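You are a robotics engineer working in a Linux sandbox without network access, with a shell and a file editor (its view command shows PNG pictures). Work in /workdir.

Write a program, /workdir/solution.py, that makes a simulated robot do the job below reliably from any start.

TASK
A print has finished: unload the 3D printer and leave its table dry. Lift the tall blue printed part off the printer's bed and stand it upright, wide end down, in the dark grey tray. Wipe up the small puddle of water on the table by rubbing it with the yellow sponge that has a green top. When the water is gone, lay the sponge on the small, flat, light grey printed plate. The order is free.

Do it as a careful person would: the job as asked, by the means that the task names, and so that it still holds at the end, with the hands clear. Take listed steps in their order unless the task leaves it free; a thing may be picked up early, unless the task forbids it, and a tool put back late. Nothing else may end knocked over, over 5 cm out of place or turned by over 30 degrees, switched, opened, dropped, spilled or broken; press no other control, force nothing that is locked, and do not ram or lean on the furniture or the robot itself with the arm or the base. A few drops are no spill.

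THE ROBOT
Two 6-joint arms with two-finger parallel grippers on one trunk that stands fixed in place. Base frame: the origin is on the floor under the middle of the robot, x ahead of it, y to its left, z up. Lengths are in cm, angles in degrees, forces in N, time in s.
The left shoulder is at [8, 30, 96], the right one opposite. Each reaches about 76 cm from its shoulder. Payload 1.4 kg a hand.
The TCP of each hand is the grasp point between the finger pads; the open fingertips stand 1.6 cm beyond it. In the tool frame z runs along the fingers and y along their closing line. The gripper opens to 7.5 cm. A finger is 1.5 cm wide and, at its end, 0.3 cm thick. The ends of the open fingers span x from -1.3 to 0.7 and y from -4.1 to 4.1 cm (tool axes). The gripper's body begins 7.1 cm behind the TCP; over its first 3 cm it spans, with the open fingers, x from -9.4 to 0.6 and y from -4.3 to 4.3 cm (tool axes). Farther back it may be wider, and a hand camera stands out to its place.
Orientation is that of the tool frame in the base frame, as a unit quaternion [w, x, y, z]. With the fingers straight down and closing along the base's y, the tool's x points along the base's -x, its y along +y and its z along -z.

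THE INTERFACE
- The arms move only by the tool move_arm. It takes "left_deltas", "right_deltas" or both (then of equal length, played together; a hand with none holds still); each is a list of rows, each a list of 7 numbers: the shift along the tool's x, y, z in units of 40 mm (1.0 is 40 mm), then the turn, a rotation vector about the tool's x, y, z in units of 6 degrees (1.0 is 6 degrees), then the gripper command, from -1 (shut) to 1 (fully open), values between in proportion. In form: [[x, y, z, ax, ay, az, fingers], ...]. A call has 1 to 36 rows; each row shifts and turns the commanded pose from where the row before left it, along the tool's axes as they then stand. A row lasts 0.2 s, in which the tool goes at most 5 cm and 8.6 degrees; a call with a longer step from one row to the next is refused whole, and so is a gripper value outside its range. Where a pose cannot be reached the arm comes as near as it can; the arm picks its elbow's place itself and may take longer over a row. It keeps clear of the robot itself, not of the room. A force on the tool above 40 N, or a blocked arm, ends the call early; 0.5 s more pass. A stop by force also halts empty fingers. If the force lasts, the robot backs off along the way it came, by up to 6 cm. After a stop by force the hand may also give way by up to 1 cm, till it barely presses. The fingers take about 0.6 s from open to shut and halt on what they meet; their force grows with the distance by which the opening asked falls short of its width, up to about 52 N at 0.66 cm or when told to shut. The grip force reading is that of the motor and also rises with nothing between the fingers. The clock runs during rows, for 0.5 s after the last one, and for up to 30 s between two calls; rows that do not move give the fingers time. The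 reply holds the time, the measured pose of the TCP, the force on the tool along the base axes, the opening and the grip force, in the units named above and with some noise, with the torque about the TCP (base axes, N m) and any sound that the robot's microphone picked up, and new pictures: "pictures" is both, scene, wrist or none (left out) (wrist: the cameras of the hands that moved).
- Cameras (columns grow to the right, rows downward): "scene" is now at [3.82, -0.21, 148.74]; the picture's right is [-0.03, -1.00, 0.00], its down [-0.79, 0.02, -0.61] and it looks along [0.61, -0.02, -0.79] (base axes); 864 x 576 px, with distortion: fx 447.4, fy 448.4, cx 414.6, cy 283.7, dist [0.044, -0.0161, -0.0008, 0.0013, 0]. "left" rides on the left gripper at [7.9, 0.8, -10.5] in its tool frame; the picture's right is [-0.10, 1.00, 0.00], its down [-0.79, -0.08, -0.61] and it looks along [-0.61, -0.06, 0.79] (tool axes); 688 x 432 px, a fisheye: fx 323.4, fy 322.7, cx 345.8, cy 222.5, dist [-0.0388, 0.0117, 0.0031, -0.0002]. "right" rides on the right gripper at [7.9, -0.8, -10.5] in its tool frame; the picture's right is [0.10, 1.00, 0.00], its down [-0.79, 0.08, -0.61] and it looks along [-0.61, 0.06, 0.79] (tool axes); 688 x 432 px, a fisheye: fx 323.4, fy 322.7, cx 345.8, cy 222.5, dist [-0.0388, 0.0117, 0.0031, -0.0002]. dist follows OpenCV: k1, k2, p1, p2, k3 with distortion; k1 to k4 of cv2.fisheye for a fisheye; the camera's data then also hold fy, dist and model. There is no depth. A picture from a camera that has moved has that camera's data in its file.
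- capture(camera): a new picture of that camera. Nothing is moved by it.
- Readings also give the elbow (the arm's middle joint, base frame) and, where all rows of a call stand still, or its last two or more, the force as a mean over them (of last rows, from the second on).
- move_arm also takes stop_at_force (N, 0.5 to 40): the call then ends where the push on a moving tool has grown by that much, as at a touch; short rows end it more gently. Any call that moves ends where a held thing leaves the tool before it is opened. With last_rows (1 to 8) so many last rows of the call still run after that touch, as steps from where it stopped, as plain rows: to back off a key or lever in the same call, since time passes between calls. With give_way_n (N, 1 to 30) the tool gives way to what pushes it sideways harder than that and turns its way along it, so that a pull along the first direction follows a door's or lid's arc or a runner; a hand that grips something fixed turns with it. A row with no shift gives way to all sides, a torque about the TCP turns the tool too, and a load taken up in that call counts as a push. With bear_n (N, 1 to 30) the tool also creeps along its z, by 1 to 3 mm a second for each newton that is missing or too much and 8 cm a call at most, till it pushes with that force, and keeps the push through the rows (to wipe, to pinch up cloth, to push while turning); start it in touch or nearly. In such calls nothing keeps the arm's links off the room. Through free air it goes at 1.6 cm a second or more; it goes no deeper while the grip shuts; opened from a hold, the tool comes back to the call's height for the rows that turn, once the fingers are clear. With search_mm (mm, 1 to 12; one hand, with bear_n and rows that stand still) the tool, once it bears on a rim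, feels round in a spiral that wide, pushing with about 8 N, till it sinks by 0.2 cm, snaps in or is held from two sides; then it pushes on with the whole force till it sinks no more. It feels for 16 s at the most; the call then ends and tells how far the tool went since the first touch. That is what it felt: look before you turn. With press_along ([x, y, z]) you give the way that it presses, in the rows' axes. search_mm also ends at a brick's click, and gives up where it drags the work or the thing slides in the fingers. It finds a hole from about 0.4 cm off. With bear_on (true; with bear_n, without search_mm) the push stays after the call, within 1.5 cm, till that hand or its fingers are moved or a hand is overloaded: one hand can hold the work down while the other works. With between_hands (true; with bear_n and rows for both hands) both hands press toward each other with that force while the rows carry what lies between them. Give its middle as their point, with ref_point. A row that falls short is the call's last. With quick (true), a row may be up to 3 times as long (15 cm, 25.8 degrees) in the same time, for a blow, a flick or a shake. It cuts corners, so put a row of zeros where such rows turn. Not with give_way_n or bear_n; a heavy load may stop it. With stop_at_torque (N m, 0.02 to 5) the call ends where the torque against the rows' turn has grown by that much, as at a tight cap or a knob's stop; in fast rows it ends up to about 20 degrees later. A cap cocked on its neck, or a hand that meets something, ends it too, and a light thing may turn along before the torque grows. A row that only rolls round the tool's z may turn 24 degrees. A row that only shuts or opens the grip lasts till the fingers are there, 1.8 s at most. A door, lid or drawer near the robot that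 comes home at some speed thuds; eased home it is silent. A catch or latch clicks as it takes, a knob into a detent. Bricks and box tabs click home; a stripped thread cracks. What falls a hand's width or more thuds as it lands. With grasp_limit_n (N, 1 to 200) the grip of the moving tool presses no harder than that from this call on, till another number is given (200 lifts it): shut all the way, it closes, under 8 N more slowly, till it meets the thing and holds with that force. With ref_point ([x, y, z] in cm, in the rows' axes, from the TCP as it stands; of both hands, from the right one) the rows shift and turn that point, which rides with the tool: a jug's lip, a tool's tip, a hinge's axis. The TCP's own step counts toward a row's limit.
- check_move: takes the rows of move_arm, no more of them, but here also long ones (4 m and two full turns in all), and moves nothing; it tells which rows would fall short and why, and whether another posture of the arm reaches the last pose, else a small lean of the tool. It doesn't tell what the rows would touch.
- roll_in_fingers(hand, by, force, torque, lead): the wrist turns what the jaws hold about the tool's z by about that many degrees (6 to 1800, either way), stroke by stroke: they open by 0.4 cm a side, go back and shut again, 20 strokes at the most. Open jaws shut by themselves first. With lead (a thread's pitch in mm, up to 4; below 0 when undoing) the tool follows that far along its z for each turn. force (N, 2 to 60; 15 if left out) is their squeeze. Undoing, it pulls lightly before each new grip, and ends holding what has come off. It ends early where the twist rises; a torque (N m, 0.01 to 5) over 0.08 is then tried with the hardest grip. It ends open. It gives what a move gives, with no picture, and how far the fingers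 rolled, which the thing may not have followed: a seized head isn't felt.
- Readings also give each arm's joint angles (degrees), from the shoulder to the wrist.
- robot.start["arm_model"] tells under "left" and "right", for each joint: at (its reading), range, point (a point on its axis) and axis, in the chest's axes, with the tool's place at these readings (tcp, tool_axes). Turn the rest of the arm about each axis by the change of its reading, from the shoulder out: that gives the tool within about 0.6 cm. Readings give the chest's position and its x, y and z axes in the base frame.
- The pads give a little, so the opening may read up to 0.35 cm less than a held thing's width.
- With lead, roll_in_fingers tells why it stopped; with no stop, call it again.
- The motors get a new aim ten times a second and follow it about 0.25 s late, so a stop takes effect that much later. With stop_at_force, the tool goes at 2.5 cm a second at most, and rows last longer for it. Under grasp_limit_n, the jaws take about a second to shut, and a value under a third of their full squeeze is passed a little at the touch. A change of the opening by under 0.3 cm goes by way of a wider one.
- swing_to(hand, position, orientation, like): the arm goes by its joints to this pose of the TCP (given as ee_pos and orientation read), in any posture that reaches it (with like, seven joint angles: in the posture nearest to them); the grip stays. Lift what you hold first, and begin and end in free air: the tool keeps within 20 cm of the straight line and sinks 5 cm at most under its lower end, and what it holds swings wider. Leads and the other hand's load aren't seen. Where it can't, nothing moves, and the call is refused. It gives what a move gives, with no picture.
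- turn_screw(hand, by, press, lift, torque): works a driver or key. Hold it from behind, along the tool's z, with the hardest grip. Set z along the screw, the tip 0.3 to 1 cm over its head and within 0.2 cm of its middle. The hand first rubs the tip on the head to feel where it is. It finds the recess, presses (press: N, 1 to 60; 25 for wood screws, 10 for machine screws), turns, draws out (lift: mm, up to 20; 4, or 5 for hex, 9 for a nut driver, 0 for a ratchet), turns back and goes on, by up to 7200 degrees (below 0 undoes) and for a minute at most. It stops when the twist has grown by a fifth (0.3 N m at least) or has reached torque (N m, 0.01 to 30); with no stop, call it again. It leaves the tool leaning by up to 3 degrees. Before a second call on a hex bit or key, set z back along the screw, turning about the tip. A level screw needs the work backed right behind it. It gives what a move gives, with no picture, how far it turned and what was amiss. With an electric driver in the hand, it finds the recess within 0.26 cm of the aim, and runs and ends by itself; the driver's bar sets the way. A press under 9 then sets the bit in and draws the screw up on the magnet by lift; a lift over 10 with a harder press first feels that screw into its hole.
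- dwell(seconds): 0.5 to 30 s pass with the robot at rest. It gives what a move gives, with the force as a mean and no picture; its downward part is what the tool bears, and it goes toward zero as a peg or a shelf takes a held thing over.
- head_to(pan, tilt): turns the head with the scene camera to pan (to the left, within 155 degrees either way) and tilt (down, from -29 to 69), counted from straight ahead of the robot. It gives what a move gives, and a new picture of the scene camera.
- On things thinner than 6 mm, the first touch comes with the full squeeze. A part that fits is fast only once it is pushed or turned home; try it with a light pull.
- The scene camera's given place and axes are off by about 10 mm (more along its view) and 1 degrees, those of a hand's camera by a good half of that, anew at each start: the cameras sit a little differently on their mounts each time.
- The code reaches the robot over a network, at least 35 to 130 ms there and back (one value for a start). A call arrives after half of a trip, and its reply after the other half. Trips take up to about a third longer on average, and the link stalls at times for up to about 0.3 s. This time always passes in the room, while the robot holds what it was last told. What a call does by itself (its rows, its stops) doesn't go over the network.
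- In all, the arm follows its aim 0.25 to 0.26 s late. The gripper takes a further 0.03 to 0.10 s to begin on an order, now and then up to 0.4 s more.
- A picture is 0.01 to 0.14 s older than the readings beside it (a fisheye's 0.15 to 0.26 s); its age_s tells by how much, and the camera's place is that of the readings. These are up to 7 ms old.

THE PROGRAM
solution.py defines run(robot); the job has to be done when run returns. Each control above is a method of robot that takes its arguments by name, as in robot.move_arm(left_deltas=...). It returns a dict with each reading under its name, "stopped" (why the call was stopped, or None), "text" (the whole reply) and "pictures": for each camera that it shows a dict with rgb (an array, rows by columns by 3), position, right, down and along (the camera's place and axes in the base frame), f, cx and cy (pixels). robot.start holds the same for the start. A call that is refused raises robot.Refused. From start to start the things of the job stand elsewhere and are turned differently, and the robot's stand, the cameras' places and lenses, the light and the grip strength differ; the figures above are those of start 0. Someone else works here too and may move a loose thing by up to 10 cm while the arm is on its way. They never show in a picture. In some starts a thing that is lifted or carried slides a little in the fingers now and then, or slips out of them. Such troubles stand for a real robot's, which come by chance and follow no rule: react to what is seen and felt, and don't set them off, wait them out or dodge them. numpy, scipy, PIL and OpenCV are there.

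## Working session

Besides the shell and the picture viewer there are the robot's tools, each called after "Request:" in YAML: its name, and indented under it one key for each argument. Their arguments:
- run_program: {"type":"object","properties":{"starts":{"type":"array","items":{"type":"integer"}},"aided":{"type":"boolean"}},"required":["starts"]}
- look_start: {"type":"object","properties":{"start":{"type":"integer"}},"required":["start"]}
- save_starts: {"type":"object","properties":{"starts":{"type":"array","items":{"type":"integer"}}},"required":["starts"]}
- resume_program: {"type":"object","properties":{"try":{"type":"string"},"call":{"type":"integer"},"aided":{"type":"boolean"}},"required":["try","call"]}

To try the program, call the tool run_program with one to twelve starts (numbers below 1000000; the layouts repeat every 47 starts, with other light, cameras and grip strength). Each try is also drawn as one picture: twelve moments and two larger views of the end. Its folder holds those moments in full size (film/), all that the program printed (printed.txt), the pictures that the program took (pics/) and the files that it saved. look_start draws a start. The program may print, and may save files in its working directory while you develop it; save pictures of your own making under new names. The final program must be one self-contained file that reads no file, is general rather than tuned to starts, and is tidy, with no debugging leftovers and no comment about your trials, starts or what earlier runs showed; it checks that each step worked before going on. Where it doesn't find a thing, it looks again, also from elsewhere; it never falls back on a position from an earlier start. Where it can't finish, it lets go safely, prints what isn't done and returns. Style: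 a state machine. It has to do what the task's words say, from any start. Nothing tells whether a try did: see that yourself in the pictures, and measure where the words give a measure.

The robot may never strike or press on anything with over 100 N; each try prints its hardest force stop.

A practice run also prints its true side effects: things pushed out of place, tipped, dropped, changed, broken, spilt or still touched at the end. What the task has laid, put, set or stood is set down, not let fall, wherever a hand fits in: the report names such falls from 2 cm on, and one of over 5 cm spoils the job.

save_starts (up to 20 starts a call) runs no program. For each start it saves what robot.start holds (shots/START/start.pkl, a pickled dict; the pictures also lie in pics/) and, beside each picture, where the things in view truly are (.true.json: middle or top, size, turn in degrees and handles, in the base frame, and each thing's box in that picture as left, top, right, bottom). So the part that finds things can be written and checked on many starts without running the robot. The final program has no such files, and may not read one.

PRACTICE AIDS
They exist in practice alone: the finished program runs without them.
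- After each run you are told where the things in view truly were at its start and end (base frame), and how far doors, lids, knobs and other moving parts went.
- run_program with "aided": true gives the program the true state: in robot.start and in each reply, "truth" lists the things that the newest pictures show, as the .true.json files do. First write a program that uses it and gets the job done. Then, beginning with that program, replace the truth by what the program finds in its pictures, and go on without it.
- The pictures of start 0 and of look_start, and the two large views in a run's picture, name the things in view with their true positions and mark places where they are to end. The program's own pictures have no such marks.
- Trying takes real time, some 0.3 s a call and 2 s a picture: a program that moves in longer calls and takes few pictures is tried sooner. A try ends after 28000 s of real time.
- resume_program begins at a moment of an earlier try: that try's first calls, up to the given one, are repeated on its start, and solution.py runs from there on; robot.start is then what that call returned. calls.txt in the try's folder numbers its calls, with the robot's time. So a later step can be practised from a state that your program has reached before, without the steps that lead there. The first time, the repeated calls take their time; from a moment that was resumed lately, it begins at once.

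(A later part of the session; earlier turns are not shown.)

View /workdir/dev/z.jpg

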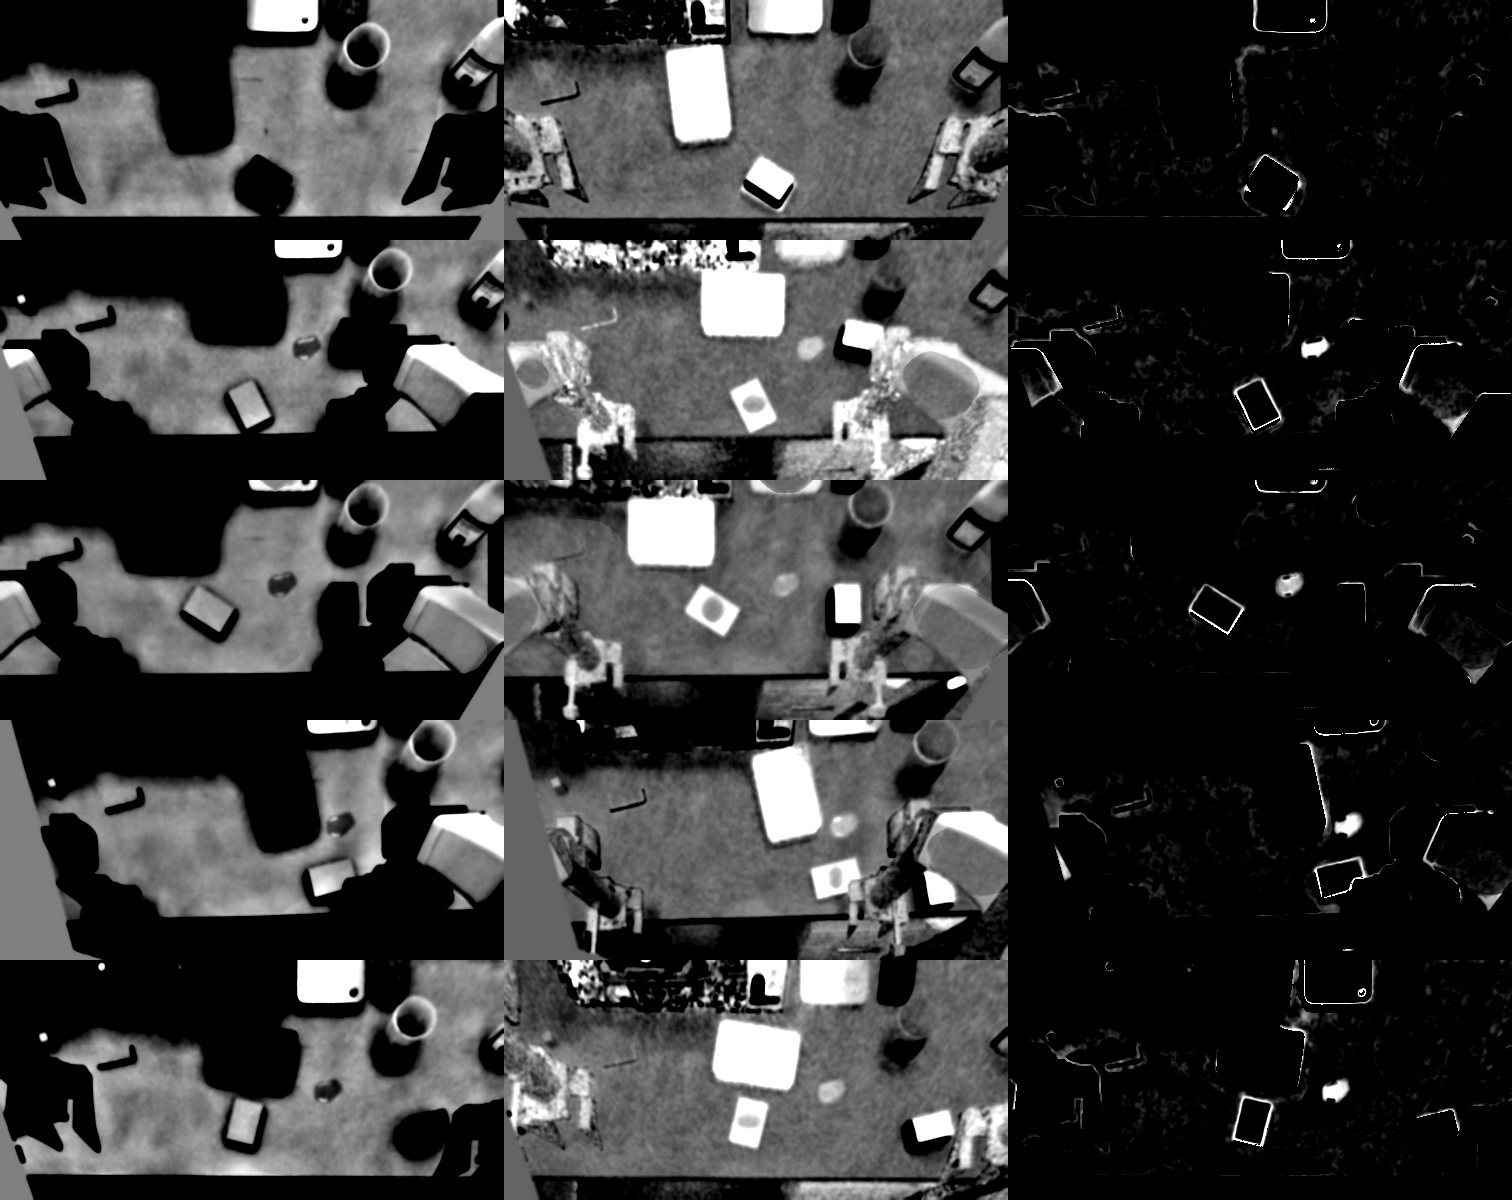

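```bash
cd /workdir; ls; ls dev; cat dev/p1_vision.py
```

```text
dev
pics
runs
shots
solution.py
start0
a1.py
a2.py
a3.py
a4.py
cam.py
e1.py
e2.py
e3.py
kin.py
lib0.py
m0.jpg
m1.jpg
m2.jpg
m3.jpg
mont.py
ov.py
p1_vision.py
reach.py
summ.py
t1.py
t2.py
t3.py
t4.py
z.jpg
z.py
z1.jpg
"""Unload the 3D printer and wipe its table dry.

The left hand stands the blue part in the tray. The right hand wipes up the water with the sponge
and lays the sponge on the grey plate. The head camera finds the things, the hand cameras measure
them from close by, and a state machine chooses each next step from what is seen and felt.
Lengths are in cm and angles in degrees, in the base frame unless said otherwise.
"""
from collections import Counter
from dataclasses import dataclass, replace

import cv2
import numpy as np
from scipy.optimize import least_squares
from scipy.spatial.transform import Rotation

UP = np.array([0.0, 0.0, 1.0])

TABLE_Z = 90.0
BED_Z = TABLE_Z + 8.9
TRAY_FLOOR = 0.4
STEM_RADIUS = 1.55
WORK_AREA = (24.0, 84.0, -68.0, 58.0)   # x from, x to, y from, y to
CELL = 0.25                             # grid of the views from above

FULL_OPENING = 7.5
FINGERTIP = np.array([0.7, 3.9, 1.6])   # of the open hand, in tool axes
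HAND_CAMERA = np.array([7.9, 0.0, -10.5])
HAND_CAMERA_RADIUS = 1.9


class StepFailed(Exception):
    """A step did not have the result that it should have."""


# ---------------------------------------------------------------- geometry

def unit(v):
    return v / np.linalg.norm(v, axis=-1, keepdims=True)


def turn(rotvec):
    return Rotation.from_rotvec(np.asarray(rotvec, float), degrees=True).as_matrix()


def rotvec(matrix):
    return Rotation.from_matrix(matrix).as_rotvec(degrees=True)


def bearing(v):
    return float(np.degrees(np.arctan2(v[1], v[0])))


def towards(heading):
    return turn(UP * heading)[:, 0]


def wrap(angle, period=360.0):
    return (angle + period / 2) % period - period / 2


def flat_distance(a, b):
    return float(np.hypot(a[0] - b[0], a[1] - b[1]))


def at_height(point, z):
    return np.array([point[0], point[1], z])


def swing(a, b):
    """The least rotation that takes the direction a to b."""
    return Rotation.align_vectors([b], [a])[0].as_matrix()


def tool_axes(heading, lean):
    """Fingers down at lean 0 and level at lean 90, closing level, the camera on the lower side."""
    return turn(UP * heading) @ turn([0, -lean, 0]) @ np.diag([-1.0, 1.0, -1.0])


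@dataclass(frozen=True, eq=False)
class Pose:
    """A tool's pose, or a thing's with its origin in the middle of its underside."""
    at: np.ndarray
    axes: np.ndarray

    @staticmethod
    def upright(at, yaw=0.0):
        return Pose(np.asarray(at, float), turn(UP * yaw))

    @property
    def yaw(self):
        return bearing(self.axes[:, 0])

    @property
    def tilt(self):
        return float(np.degrees(np.arccos(np.clip(self.axes[2, 2], -1, 1))))

    def place(self, points):
        return np.asarray(points) @ self.axes.T + self.at

    def local(self, points):
        return (np.asarray(points) - self.at) @ self.axes

    def shifted(self, by):
        return Pose(self.at + by, self.axes)

    def inverse(self):
        return Pose(-self.at @ self.axes, self.axes.T)

    def __matmul__(self, other):
        return Pose(self.place(other.at), self.axes @ other.axes)


# ---------------------------------------------------------------- the things' shapes and colours

def ring(length, width, corner, z):
    """Points round a rectangle with round corners; a circle when the corners take up all of it."""
    angle = np.radians(np.arange(5, 360, 10))
    c, s = np.cos(angle), np.sin(angle)
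    return np.column_stack([np.sign(c) * (length / 2 - corner) + corner * c,
                            np.sign(s) * (width / 2 - corner) + corner * s, np.full(len(c), z)])


def slab(length, width, height, corner):
    return np.vstack([ring(length, width, corner, z) for z in (0, height)])


def lathe(*profile):
    return np.vstack([ring(2 * r, 2 * r, r, z) for r, z in profile])


def ramp(value, low, high):
    return np.clip((value - low) / (high - low), 0, 1).astype(np.float32)


def part_colour(view):
    r, g, b = cv2.split(view.rgb)
    blue = ramp((np.minimum(b, 1.35 * g) - r - 2) / (b + r + 8), 0.06, 0.2) * ramp((b + 4) / (g + 4), 0.85, 1.0)
    return cv2.morphologyEx(blue, cv2.MORPH_CLOSE, np.ones((7, 3) if view.fisheye else (1, 1)))


def green_colour(view):
    r, g, b = cv2.split(view.tone)
    return ramp(g - np.maximum(r, b), 0.05, 0.18)


def sponge_colour(view):
    r, g, b = cv2.split(view.tone)
    return np.maximum(ramp(np.minimum(r, g) - b, 0.15, 0.55) * ramp(g - r, -0.4, -0.25), green_colour(view))


def tray_colour(view):
    return ramp(view.blueness, 0.0, 0.1) * ramp(-view.lightness, 0.3, 0.6) * ramp(view.lightness, -2.4, -1.9)


def plate_colour(view):
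    return ramp(view.blueness, 0.02, 0.09) * ramp(view.lightness, -0.55, -0.2)


@dataclass(frozen=True, eq=False)
class Shape:
    name: str
    size: tuple     # length, width, height
    pieces: tuple   # the corners of the convex pieces that have its colour
    colour: object  # view -> how well each pixel matches, 0 to 1


PART = Shape("blue part", (6.3, 6.3, 13.8),
             (lathe((3.15, 0), (3.15, 1.2), (STEM_RADIUS, 5.5)), lathe((STEM_RADIUS, 5.0), (STEM_RADIUS, 13.8))),
             part_colour)
SPONGE = Shape("sponge", (9.0, 6.0, 3.2), (slab(9.0, 6.0, 3.2, 0.8),), sponge_colour)
TRAY = Shape("tray", (20.0, 13.0, 2.8), (slab(20.0, 13.0, 2.8, 1.2),), tray_colour)
PLATE = Shape("plate", (11.0, 7.5, 1.4), (ring(11.0, 7.5, 0.2, 1.4),), plate_colour)


# ---------------------------------------------------------------- pictures

class View:
    """A picture with its camera model, and its colours as logarithms of their ratio to the table's."""

    def __init__(self, picture, offset=0.0):
        self.rgb = cv2.GaussianBlur(np.asarray(picture["rgb"], np.float32), (0, 0), 0.7)
        axes = Rotation.from_matrix(np.column_stack([picture[k] for k in ("right", "down", "along")]))
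        self.pose = Pose(np.asarray(picture["position"], float) + offset, axes.as_matrix())
        self.focal = np.array([picture["f"], picture.get("fy", picture["f"])])
        self.centre = np.array([picture["cx"], picture["cy"]])
        self.dist = np.asarray(picture.get("dist", np.zeros(5)), float)
        self.fisheye = picture.get("model") == "fisheye"
        rows, columns = np.indices(self.rgb.shape[:2])
        radius = np.hypot(columns - self.centre[0], rows - self.centre[1]) / self.focal[0]
        self.clear = ((radius < 1.0) | (not self.fisheye)).astype(np.uint8)
        self.tone = np.log((self.rgb + 4) / (self.table_colour() + 4)).astype(np.float32)
        self.lightness = self.tone.mean(axis=2)
        self.blueness = self.tone[..., 2] - self.tone[..., 0]

    def table_colour(self):
        points = grid((36, 66, -45, 45), TABLE_Z, 1.0)
        colours = self.sample(self.rgb, points)[self.sample(self.clear, points) > 0]
        if len(colours) < 100:
            colours = self.rgb[self.clear > 0]
        light = colours.sum(axis=1)
        return np.median(colours[light >= 0.7 * np.percentile(light, 80)], axis=0)

    def bend(self, angle):
        return np.polyval(np.r_[self.dist[3::-1], 1.0], angle ** 2)

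    def project(self, points):
        local = self.pose.local(points)
        xy, z = local[..., :2], local[..., 2:]
        if self.fisheye:
            r = np.linalg.norm(xy, axis=-1, keepdims=True) + 1e-9
            angle = np.minimum(np.arctan2(r, z), 1.5)
            return xy / r * angle * self.bend(angle) * self.focal + self.centre
        k1, k2, p1, p2, k3 = self.dist
        xy = xy / np.maximum(z, 1e-3)
        r2 = np.minimum((xy ** 2).sum(axis=-1, keepdims=True), 2.5)
        skew = 2 * xy.prod(axis=-1, keepdims=True) * [p1, p2] + (r2 + 2 * xy ** 2) * [p2, p1]
        return (xy * np.polyval([k3, k2, k1, 1], r2) + skew) * self.focal + self.centre

    def ray(self, pixel):
        xy = (np.asarray(pixel, float) - self.centre) / self.focal
        if self.fisheye:
            angle = r = np.linalg.norm(xy) + 1e-9
            for _ in range(8):
                angle = r / self.bend(angle)
            return self.pose.axes @ np.r_[xy / r * np.sin(angle), np.cos(angle)]
        xy = cv2.undistortPoints(xy.reshape(1, 1, 2), np.eye(3), self.dist).ravel()
        return self.pose.axes @ unit(np.r_[xy, 1.0])

    def on_level(self, pixel, z):
        ray = self.ray(pixel)
        return self.pose.at + ray * (z - self.pose.at[2]) / min(ray[2], -1e-3)

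    def sample(self, image, points):
        return pick(image, self.project(points))

    def outline(self, pieces, pose, spacing=0.4):
        """For each piece: points along its outline as seen from here, and the way on from each."""
        outlines = []
        for piece in pieces:
            rays = pose.place(piece) - self.pose.at
            facing = rays @ swing(UP, unit(unit(rays).mean(axis=0)))
            hull = cv2.convexHull((1000 * facing[:, :2] / facing[:, 2:]).astype(np.float32), returnPoints=False)
            corners = piece[np.r_[hull.ravel(), hull[0]]]
            way = np.r_[0, np.cumsum(np.linalg.norm(np.diff(corners, axis=0), axis=1))]
            steps = np.arange(0, way[-1] - 0.05, spacing)
            outlines.append([np.column_stack([np.interp(steps + ahead, way, c) for c in corners.T])
                             for ahead in (0, 0.05)])
        return outlines

    def silhouette(self, pieces, pose):
        mask = np.zeros_like(self.clear)
        for points, _ in self.outline(pieces, pose, 0.2):
            cv2.fillPoly(mask, [np.round(self.project(pose.place(points))).astype(np.int32)], 1)
        return mask

    def hide(self, mask, margin):
        self.clear[grow(mask, margin) > 0] = 0

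    def hide_balls(self, balls):
        for middle, radius in balls:
            depth = self.pose.local(middle)[2]
            pixel = self.project(middle)
            if depth > 2 * radius and np.abs(pixel).max() < 3000:
                size = self.focal[0] * radius * np.linalg.norm(middle - self.pose.at) / depth ** 2
                cv2.circle(self.clear, tuple(int(v) for v in pixel), int(size), 0, -1)


def pick(image, pixels):
    pixels = np.clip(pixels, -1e4, 1e4).astype(np.float32)
    return cv2.remap(image, pixels[..., 0], pixels[..., 1], cv2.INTER_LINEAR)


def grow(mask, pixels):
    return cv2.dilate(mask, cv2.getStructuringElement(cv2.MORPH_ELLIPSE, (2 * pixels + 1,) * 2))


def grid(area, z, cell=CELL):
    x, y = np.meshgrid(np.arange(area[0], area[1], cell), np.arange(area[2], area[3], cell), indexing="ij")
    return np.stack([x, y, np.full_like(x, z)], axis=-1)


def area_round(point, radius):
    return point[0] - radius, point[0] + radius, point[1] - radius, point[1] + radius


def patches(mask, least):
    """The connected patches of a mask that have at least so many cells, the largest first."""
    _, labels, stats, _ = cv2.connectedComponentsWithStats(mask.astype(np.uint8))
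    areas = stats[1:, cv2.CC_STAT_AREA]
    return [labels == k + 1 for k in np.argsort(-areas)[:12] if areas[k] >= least]


# ---------------------------------------------------------------- finding things

def edge_offsets(view, colour, pixels, outward, search):
    """How far outward of each pixel the colour ends, and whether it clearly does so there."""
    steps = np.arange(-search - 5, search + 6)
    lines = pixels[:, None] + outward[:, None] * steps[:, None]
    drop = cv2.filter2D(pick(colour, lines), -1, np.array([[1, 2, 2, 0, -2, -2, -1]], np.float32) / 5)
    drop *= cv2.erode(pick(view.clear, lines), np.ones((1, 7), np.uint8))
    each = np.arange(len(pixels))
    rough = 5 + np.argmax((drop * np.exp(-0.5 * (steps / (1.5 * search)) ** 2))[:, 5:-5], axis=1)
    slope = np.linalg.norm(np.gradient(pick(view.rgb, lines), axis=1), axis=2)
    near = np.abs(np.arange(len(steps)) - rough[:, None]) <= 3
    sharp = np.argmax(slope * near, axis=1)
    before, peak, after = (slope[each, sharp + k] for k in (-1, 0, 1))
    between = np.clip(0.5 * (after - before) / np.maximum(2 * peak - before - after, 1e-6), -0.5, 0.5)
    return steps[sharp] + between, drop[each, rough] > 0.3


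def fit_outline(view, shape, colour, guess, slack, reach):
    """Moves a shape from a guessed pose till its outline lies on the edges of its colour.

    slack: how far the guess may be off along and about x, y, z; reach: the same in pixels.
    """
    slack = np.maximum(slack, 1e-3)
    middle = guess.place([0, 0, shape.size[2] / 2])

    def posed(x):
        spin = turn(x[3:] * slack[3:])
        return Pose(middle + spin @ (guess.at - middle) + x[:3] * slack[:3], spin @ guess.axes)

    def misfit(x):
        gaps = ((view.project(posed(x).place(points)) - targets) * outward).sum(axis=1)
        soft = max(1.0, search / 4)
        return np.r_[0.8 * np.sign(gaps) * soft * np.sqrt(np.log1p((gaps / soft) ** 2)), x]

    x = np.zeros(6)
    for search in (reach, reach, reach * 2 // 3, reach // 3 + 1, 3, 3):
        pose = posed(x)
        points, onward = (np.vstack(v) for v in zip(*view.outline(shape.pieces, pose)))
        pixels = view.project(pose.place(points))
        outward = unit(view.project(pose.place(onward)) - pixels + 1e-9)[:, ::-1] * [1, -1]
        offsets, use = edge_offsets(view, colour, pixels, outward, search)
        use &= pick(view.silhouette(shape.pieces, pose), (pixels + 3 * outward)[None])[0] == 0
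        if use.sum() < 12:
            return None
        points, outward, targets = points[use], outward[use], (pixels + outward * offsets[:, None])[use]
        x = least_squares(misfit, x, method="lm", max_nfev=80).x
    return posed(x)


def agreement(view, shape, colour, pose):
    """How much more of the colour lies in the shape than round it, and the share of it in sight."""
    inside = view.silhouette(shape.pieces, pose)
    margin = max(3, int(0.15 * np.sqrt(inside.sum())))
    around = (grow(inside, margin) > inside) & (view.clear > 0)
    seen = (inside > 0) & (view.clear > 0)
    if min(seen.sum(), around.sum()) < 20:
        return 0.0, 0.0
    return float(colour[seen].mean() - colour[around].mean()), float(seen.sum() / inside.sum())


def best_fit(view, shape, colour, guesses, slack, reach):
    """The pose that agrees best with the picture, from any of the guesses; None if none agrees."""
    best, best_score = None, 0.55
    for guess in guesses:
        pose = fit_outline(view, shape, colour, guess, np.asarray(slack, float), reach)
        if pose is not None:
            score, share = agreement(view, shape, colour, pose)
            if score > best_score and share > 0.3:
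                best, best_score = pose, score
    return best


def find_flat(view, shape, area=WORK_AREA, base=TABLE_Z):
    """The pose of the tray, the plate or the sponge."""
    length, width, height = shape.size
    colour = shape.colour(view)
    points = grid(area, base + (height if shape is PLATE else height / 2))
    mask = ((view.sample(colour * view.clear, points)) > 0.5).astype(np.uint8)
    mask = cv2.morphologyEx(cv2.morphologyEx(mask, cv2.MORPH_CLOSE, np.ones((3, 3))), cv2.MORPH_OPEN, np.ones((7, 7)))
    green = view.sample(green_colour(view), points)
    guesses = []
    for patch in patches(mask, 0.45 * length * width / CELL ** 2):
        if patch.sum() * CELL ** 2 > 2.6 * length * width or (shape is SPONGE and green[patch].mean() < 0.08):
            continue
        middle, sides, yaw = cv2.minAreaRect(points[patch][:, :2].astype(np.float32))
        if shape is not SPONGE and sides[1] > sides[0]:
            yaw += 90
        guesses += [Pose.upright([*middle, base], yaw + extra) for extra in ((0, 90) if shape is SPONGE else (0,))]
    if view.fisheye:
        return best_fit(view, shape, colour, guesses, (3, 3, 2, 5, 5, 15), 24)
    return best_fit(view, shape, colour, guesses, (3, 3, 0, 0, 0, 20), 7)


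def find_part(view):
    """The pose of the blue part in the head camera's picture: on the bed, or on the table, maybe lying."""
    colour = PART.colour(view)
    mask = cv2.morphologyEx(((colour > 0.5) * view.clear).astype(np.uint8), cv2.MORPH_CLOSE, np.ones((3, 3)))
    guesses = []
    for patch in patches(mask, 200):
        pixels = np.argwhere(patch)[:, ::-1]
        for base in (BED_Z, TABLE_Z + TRAY_FLOOR):
            guesses.append(Pose.upright(at_height(view.on_level(pixels.mean(axis=0), base + 5.3), base)))
    guesses = [g for g in guesses if WORK_AREA[0] < g.at[0] < WORK_AREA[1] + 8 and WORK_AREA[2] < g.at[1] < WORK_AREA[3]]
    return best_fit(view, PART, colour, guesses, (3, 3, 0, 0, 0, 0), 6)


def measure_part(view, expected, slack=(3, 3, 3, 6, 6, 0)):
    """The pose of the blue part in a hand camera's picture, which shows it upside down."""
    colour = PART.colour(view)
    top = expected.place([0, 0, PART.size[2]])
    distance = np.linalg.norm(top - view.pose.at)
    guesses = [expected]
    for patch in patches(cv2.morphologyEx((colour > 0.5).astype(np.uint8), cv2.MORPH_OPEN, np.ones((7, 7))), 1500)[:2]:
        rows, columns = np.nonzero(patch)
        end = [columns[rows > rows.max() - 15].mean(), rows.max() - 0.5 * view.focal[0] * STEM_RADIUS / distance]
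        guesses.append(expected.shifted(view.pose.at + distance * view.ray(end) - top))
    return best_fit(view, PART, colour, guesses, slack, 24)


def camera_offset(view, tool, darkness):
    """How far a hand camera sits from its given place, in tool axes, as the open fingertips show."""
    dark = cv2.morphologyEx((darkness < -0.6).astype(np.uint8), cv2.MORPH_OPEN, np.ones((2, 2)))
    tips = tool.place([FINGERTIP, FINGERTIP * [1, -1, 1]])
    found = []
    for column, row in view.project(tips).astype(int):
        top, left = row - 60, column - 50
        window = dark[top:row + 70, left:column + 50]
        fingers = [p for p in patches(window, 200) if p[-1].any()]
        if not fingers or fingers[0][0].any():
            return None
        rows, columns = np.nonzero(fingers[0])
        found.append([left + columns[rows <= rows.min() + 2].mean() - 0.5, top + rows.min() - 1.0])
    fit = least_squares(lambda d: (view.project(tips - tool.axes @ d) - found).ravel(), np.zeros(3))
    return fit.x if np.abs(fit.fun).max() < 3 and np.linalg.norm(fit.x) < 2.5 else None
```

```bash
cd /workdir/dev; cat lib0.py; echo ------; cat e3.py; echo ------; cat kin.py; echo -----; cat mont.py; echo ----; cat ov.py; echo ----; cat t4.py
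```

```text
import numpy as np, pickle, cv2
from scipy.spatial.transform import Rotation as Rot
np.set_printoptions(precision=2,suppress=True,linewidth=160)
def tool(heading,lean):
    return Rot.from_euler('ZY',[heading,-lean],degrees=True).as_matrix()@np.diag([-1.,1,-1])
def pose(r,side):
    w,x,y,z=r[side+'_orientation']
    return np.array(r[side+'_ee_pos'],float),Rot.from_quat([x,y,z,w]).as_matrix()
LOG=[]
def log(tag,r):
    LOG.append((tag,r)); return r
def dump():
    pickle.dump(LOG,open('log.pkl','wb'))
class Arm:
    def __init__(s,robot,side):
        s.robot=robot;s.side=side;s.r=robot.start
        s.p,s.R=pose(robot.start,side);s.g=1.0
    def rows(s,p0,R0,p,R,g,step=3.0,turn=7.0):
        rv=Rot.from_matrix(R0.T@R).as_rotvec(degrees=True)
        n=max(1,int(np.ceil(max(np.linalg.norm(p-p0)/step,np.linalg.norm(rv)/turn))))
        out=[]
        for i in range(n):
            Ri=R0@Rot.from_rotvec(rv*i/n,degrees=True).as_matrix()
            out.append([*map(float,Ri.T@(p-p0)/n/4),*map(float,rv/n/6),float(g)])
        return out
    def go(s,p,R=None,g=None,step=3.0,turn=7.0,hold=0,tag='',frm=None,**kw):
        p=np.array(p,float);R=s.R if R is None else R;g=s.g if g is None else g
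        p0,R0=(s.p,s.R) if frm is None else frm
        rows=s.rows(p0,R0,p,R,g,step,turn)+[[0,0,0,0,0,0,float(g)]]*hold
        for k in range(0,len(rows),36):
            s.r=s.robot.move_arm(**{s.side+'_deltas':rows[k:k+36]},**kw)
            if s.r['stopped']: break
        log(tag,s.r)
        s.p,s.R,s.g=p,R,g
        pm,Rm=pose(s.r,s.side)
        print(f"[{tag}] t={s.r['time']} want {p} got {pm} d={pm-p} rot={Rot.from_matrix(Rm@R.T).as_rotvec(degrees=True)} F={s.r[s.side+'_wrist_force']} w={s.r[s.side+'_width']} gf={s.r[s.side+'_gripper_force']} q={s.r[s.side+'_joint angles']} stop={s.r['stopped']}")
        return s.r
def thing(r,name):
    for t in r.get('truth',[]):
        if t['name']==name: return t
def rel(A,p,R=None,**kw):
    pm,Rm=pose(A.r,A.side)
    return A.go(p,Rm if R is None else R,frm=(pm,Rm),**kw)
------
def run(robot):
    log('start',robot.start)
    S=thing(robot.start,'sponge');G=thing(robot.start,'grey printed plate')
    L=Arm(robot,'left');A=Arm(robot,'right')
    try:
        rel(L,[50,32,104],tool(0,90),tag='L')
        rel(L,[50,32,102],tool(0,90),tag='L')
        for k in range(9): L.go(L.p-[0,0,.6],step=.3,hold=2,tag='Ldown')
        L.go(L.p+[0,0,8],tag='Lup')
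        rel(L,[28,34,102],tool(10,10),tag='Lhome')
        c=np.array(S['corners']);e=c[1]-c[0];e2=c[2]-c[1]
        if np.hypot(*e[:2])<np.hypot(*e2[:2]): e=e2
        yaw=np.degrees(np.arctan2(e[1],e[0]));p=np.array(S['centre']);p[2]=92.9
        rad=np.degrees(np.arctan2(p[1]+30,p[0]-6));hd=rad+(yaw-rad+90)%180-90
        R=tool(hd,32)
        rel(A,p-R[:,2]*12,R,tag='hover',pictures='both')
        rel(A,p-R[:,2]*6,R,tag='hover',pictures='both')
        rel(A,p-R[:,2]*6,R,tag='hover')
        rel(A,p,R,step=1,tag='at')
        rel(A,p,R,step=1,tag='at',pictures='both')
        A.go(A.p,g=-1,hold=6,grasp_limit_n=12,tag='shut',pictures='both')
        print(thing(A.r,'sponge'))
        A.go(A.p+[0,0,6],tag='lift',pictures='both')
        print(thing(A.r,'sponge'))
        W=np.array([53.,-11,92.9]);hd=np.degrees(np.arctan2(W[1]+30,W[0]-6));R=tool(hd,32)
        rel(A,W+[0,0,4],R,tag='over',pictures='both')
        rel(A,W+[0,0,2],R,tag='over')
        for k in range(6):
            A.go(A.p-[0,0,.7],step=.4,hold=2,tag='down');print(thing(A.r,'sponge'))
        u=np.array([np.cos(np.radians(hd)),np.sin(np.radians(hd)),0]);v=np.array([-u[1],u[0],0])
        c=A.p.copy()
        for k in range(2):
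            A.go(c+v*3,step=1,tag='rub');A.go(c-v*3,step=1,tag='rub',pictures='both' if k else 'none');print(thing(A.r,'sponge'))
        A.go(A.p+[0,0,7],tag='up')
        rel(A,[40,-25,100],tool(10,32),tag='away',pictures='both')
        g=np.array(G['centre']);g[2]=94.3
        R=tool(G['yaw'],32)
        rel(A,g+[0,0,3],R,tag='plate',pictures='both')
        rel(A,g,R,step=1,tag='plate')
        rel(A,g,R,step=1,tag='plate',pictures='both');print(thing(A.r,'sponge'))
        A.go(A.p,g=1,hold=4,tag='open')
        A.go(A.p-R[:,2]*8,tag='back',pictures='both')
        rel(A,[28,-36,102],tool(-10,10),tag='home',pictures='both')
    finally:
        dump()
------
import numpy as np, pickle, json, cv2
from scipy.spatial.transform import Rotation as Rot
from scipy.optimize import least_squares
class Kin:
    def __init__(s,start,side):
        m=start['arm_model'][side]
        k=[i for i,a in enumerate(m['axis']) if np.linalg.norm(a)>0.5]
        s.k=k
        s.at=np.array(m['at'])[k]; s.rng=np.array(m['range'])[k]
        s.pt=np.array(m['point'])[k]+np.array(start['chest position']); s.ax=np.array(m['axis'])[k]
        s.ax/=np.linalg.norm(s.ax,axis=1)[:,None]
        s.tcp=np.array(m['tcp'])+np.array(start['chest position']); s.R=Rot.from_matrix(np.array(m['tool_axes']).T).as_matrix()
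    def fk(s,q):
        R=np.eye(3);t=np.zeros(3);pts=[]
        for i in range(6):
            pts.append(R@s.pt[i]+t)
            Ri=cv2.Rodrigues(s.ax[i]*np.radians(q[i]-s.at[i]))[0]
            t=t+R@(s.pt[i]-Ri@s.pt[i]); R=R@Ri
        return R@s.tcp+t,R@s.R,pts
    def ik(s,p,R,q0=None):
        def f(q):
            a,B,_=s.fk(q)
            return np.r_[a-p,20*cv2.Rodrigues(B@R.T)[0].ravel()]
        lo=s.rng[:,0].copy();lo[2]=14
        r=least_squares(f,np.clip(s.at if q0 is None else q0,lo+.1,s.rng[:,1]-.1),bounds=(lo,s.rng[:,1]),max_nfev=60)
        return r.x,np.linalg.norm(r.fun)
def tool(heading,lean):
    """lean 0 = fingers down; 90 = level"""
    return Rot.from_euler('ZY',[heading,-lean],degrees=True).as_matrix()@np.diag([-1.,1,-1])
def truth(i):
    T={}
    for c in ['left','right','scene']:
        for t in json.load(open(f'/workdir/shots/{i}/pics/000_{c}.true.json'))['things']: T[t['name']]=t
    return T
def start(i): return pickle.load(open(f'/workdir/shots/{i}/start.pkl','rb'))
-----
import sys,pickle,cv2,numpy as np
run,cam=sys.argv[1],sys.argv[2];tags=sys.argv[3].split(',') if len(sys.argv)>3 and sys.argv[3]!='all' else None
sc=float(sys.argv[4]) if len(sys.argv)>4 else .75
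import glob
LOG=pickle.load(open(glob.glob(f'/workdir/runs/{run}*')[0]+'/log.pkl','rb'))
ims=[]
for k,(tag,r) in enumerate(LOG):
    if cam in r.get('pictures',{}) and (tags is None or tag in tags):
        im=cv2.resize(r['pictures'][cam]['rgb'],None,fx=sc,fy=sc,interpolation=cv2.INTER_AREA)
        cv2.putText(im,f'{k} {tag}',(5,im.shape[0]-8),0,.5,(255,255,0));ims.append(im)
n=3
while len(ims)%n: ims.append(ims[0]*0)
cv2.imwrite('/workdir/dev/z.jpg',np.vstack([np.hstack(ims[i:i+n]) for i in range(0,len(ims),n)])[...,::-1])
----
import numpy as np, cv2
def overlay(v,sh,pose,size=330,colour=None,label=''):
    px=np.vstack([v.project(pose.place(p)) for p,_ in v.outline(sh.pieces,pose,0.15)])
    c=(px.max(0)+px.min(0))/2;r=(px.max(0)-px.min(0)).max()*.65;k=size/(2*r)
    M=np.array([[k,0,size/2-k*c[0]],[0,k,size/2-k*c[1]]])
    img=(255*(np.clip(v.rgb,0,255)/255)**.7)*(0.6+0.4*v.clear[...,None]) if colour is None else np.repeat(colour[...,None]*255,3,2)
    im=np.clip(cv2.warpAffine(img.astype('float32'),M,(size,size),flags=cv2.INTER_LINEAR),0,255).astype('uint8').copy()
    for q in px@M[:,:2].T+M[:,2]: cv2.circle(im,(int(round(q[0])),int(round(q[1]))),1,(255,0,0),-1)
    cv2.putText(im,label,(3,14),0,.45,(255,255,0))
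    return im
def sheet(ims,n,path='/workdir/dev/z.jpg'):
    ims=list(ims)
    while len(ims)%n: ims.append(ims[0]*0)
    cv2.imwrite(path,np.vstack([np.hstack(ims[i:i+n]) for i in range(0,len(ims),n)])[...,::-1])
----
from t1 import *
from ov import *
import pickle
def feats(v):
    pts=grid(WORK_AREA,TABLE_Z)
    light,blue=v.sample(v.lightness,pts),v.sample(v.blueness,pts)
    bare=(v.sample(v.clear,pts)>0)&(np.abs(light)<0.35)&(np.abs(blue)<0.12)
    def excess(a):
        a=cv2.GaussianBlur(a,(0,0),1.3)
        q=np.clip(128+a*400,0,255).astype('uint8');q[~bare]=128
        return a-(cv2.medianBlur(q,49)-128.)/400
    return pts,excess(light),excess(blue),bare
rows=[]
LOG=pickle.load(open('/workdir/runs/006_start0/log.pkl','rb'))
g=lambda a:np.repeat(np.clip(a,0,255).astype('uint8')[::-1,::-1,None],3,2)
for pic in [LOG[-1][1]['pictures']['scene']]+[start(i)['pictures']['scene'] for i in(9,12,18,23)]:
    pts,l,b,bare=feats(View(pic))
    rows.append(np.hstack([g(128+l*1000),g(100+b*2000),g(255*np.minimum(-l/.07,b/.04)*bare)]))
cv2.imwrite('z.jpg',np.vstack(rows))
o=[]
for i in ids:
    v=View(start(i)['pictures']['scene']);pts,l,b,bare=feats(v);P=truth(i)['blue printed part']['centre']
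    c=np.array([53+P[0]-76,-11.5+P[1]-33.9]);e=find_flat(v,PLATE).at[:2]-truth(i)['grey printed plate']['centre'][:2]
    d=np.linalg.norm(pts[...,:2]-c-e,axis=2)
    m=d<1.3;n=(d>5)&(d<6.5)&bare
    p=find_part(v);ringp=ring(10,10,5,0)+at_height(v.on_level(v.project(p.at),BED_Z),BED_Z)
    o.append([i,l[m].mean(),b[m].mean(),l[n].std(),b[n].std(),np.median(v.sample(v.blueness,ringp[None]))])
o=np.array(o);print(o[:,1:].min(0)*100,np.median(o[:,1:],0)*100,o[:,1:].max(0)*100)
v=View(start(6)['pictures']['scene'])
for px in[(83,61),(200,88),(330,66)]:
    r=v.ray(px);print(v.pose.at+r*(75.6-v.pose.at[0])/r[0])
```

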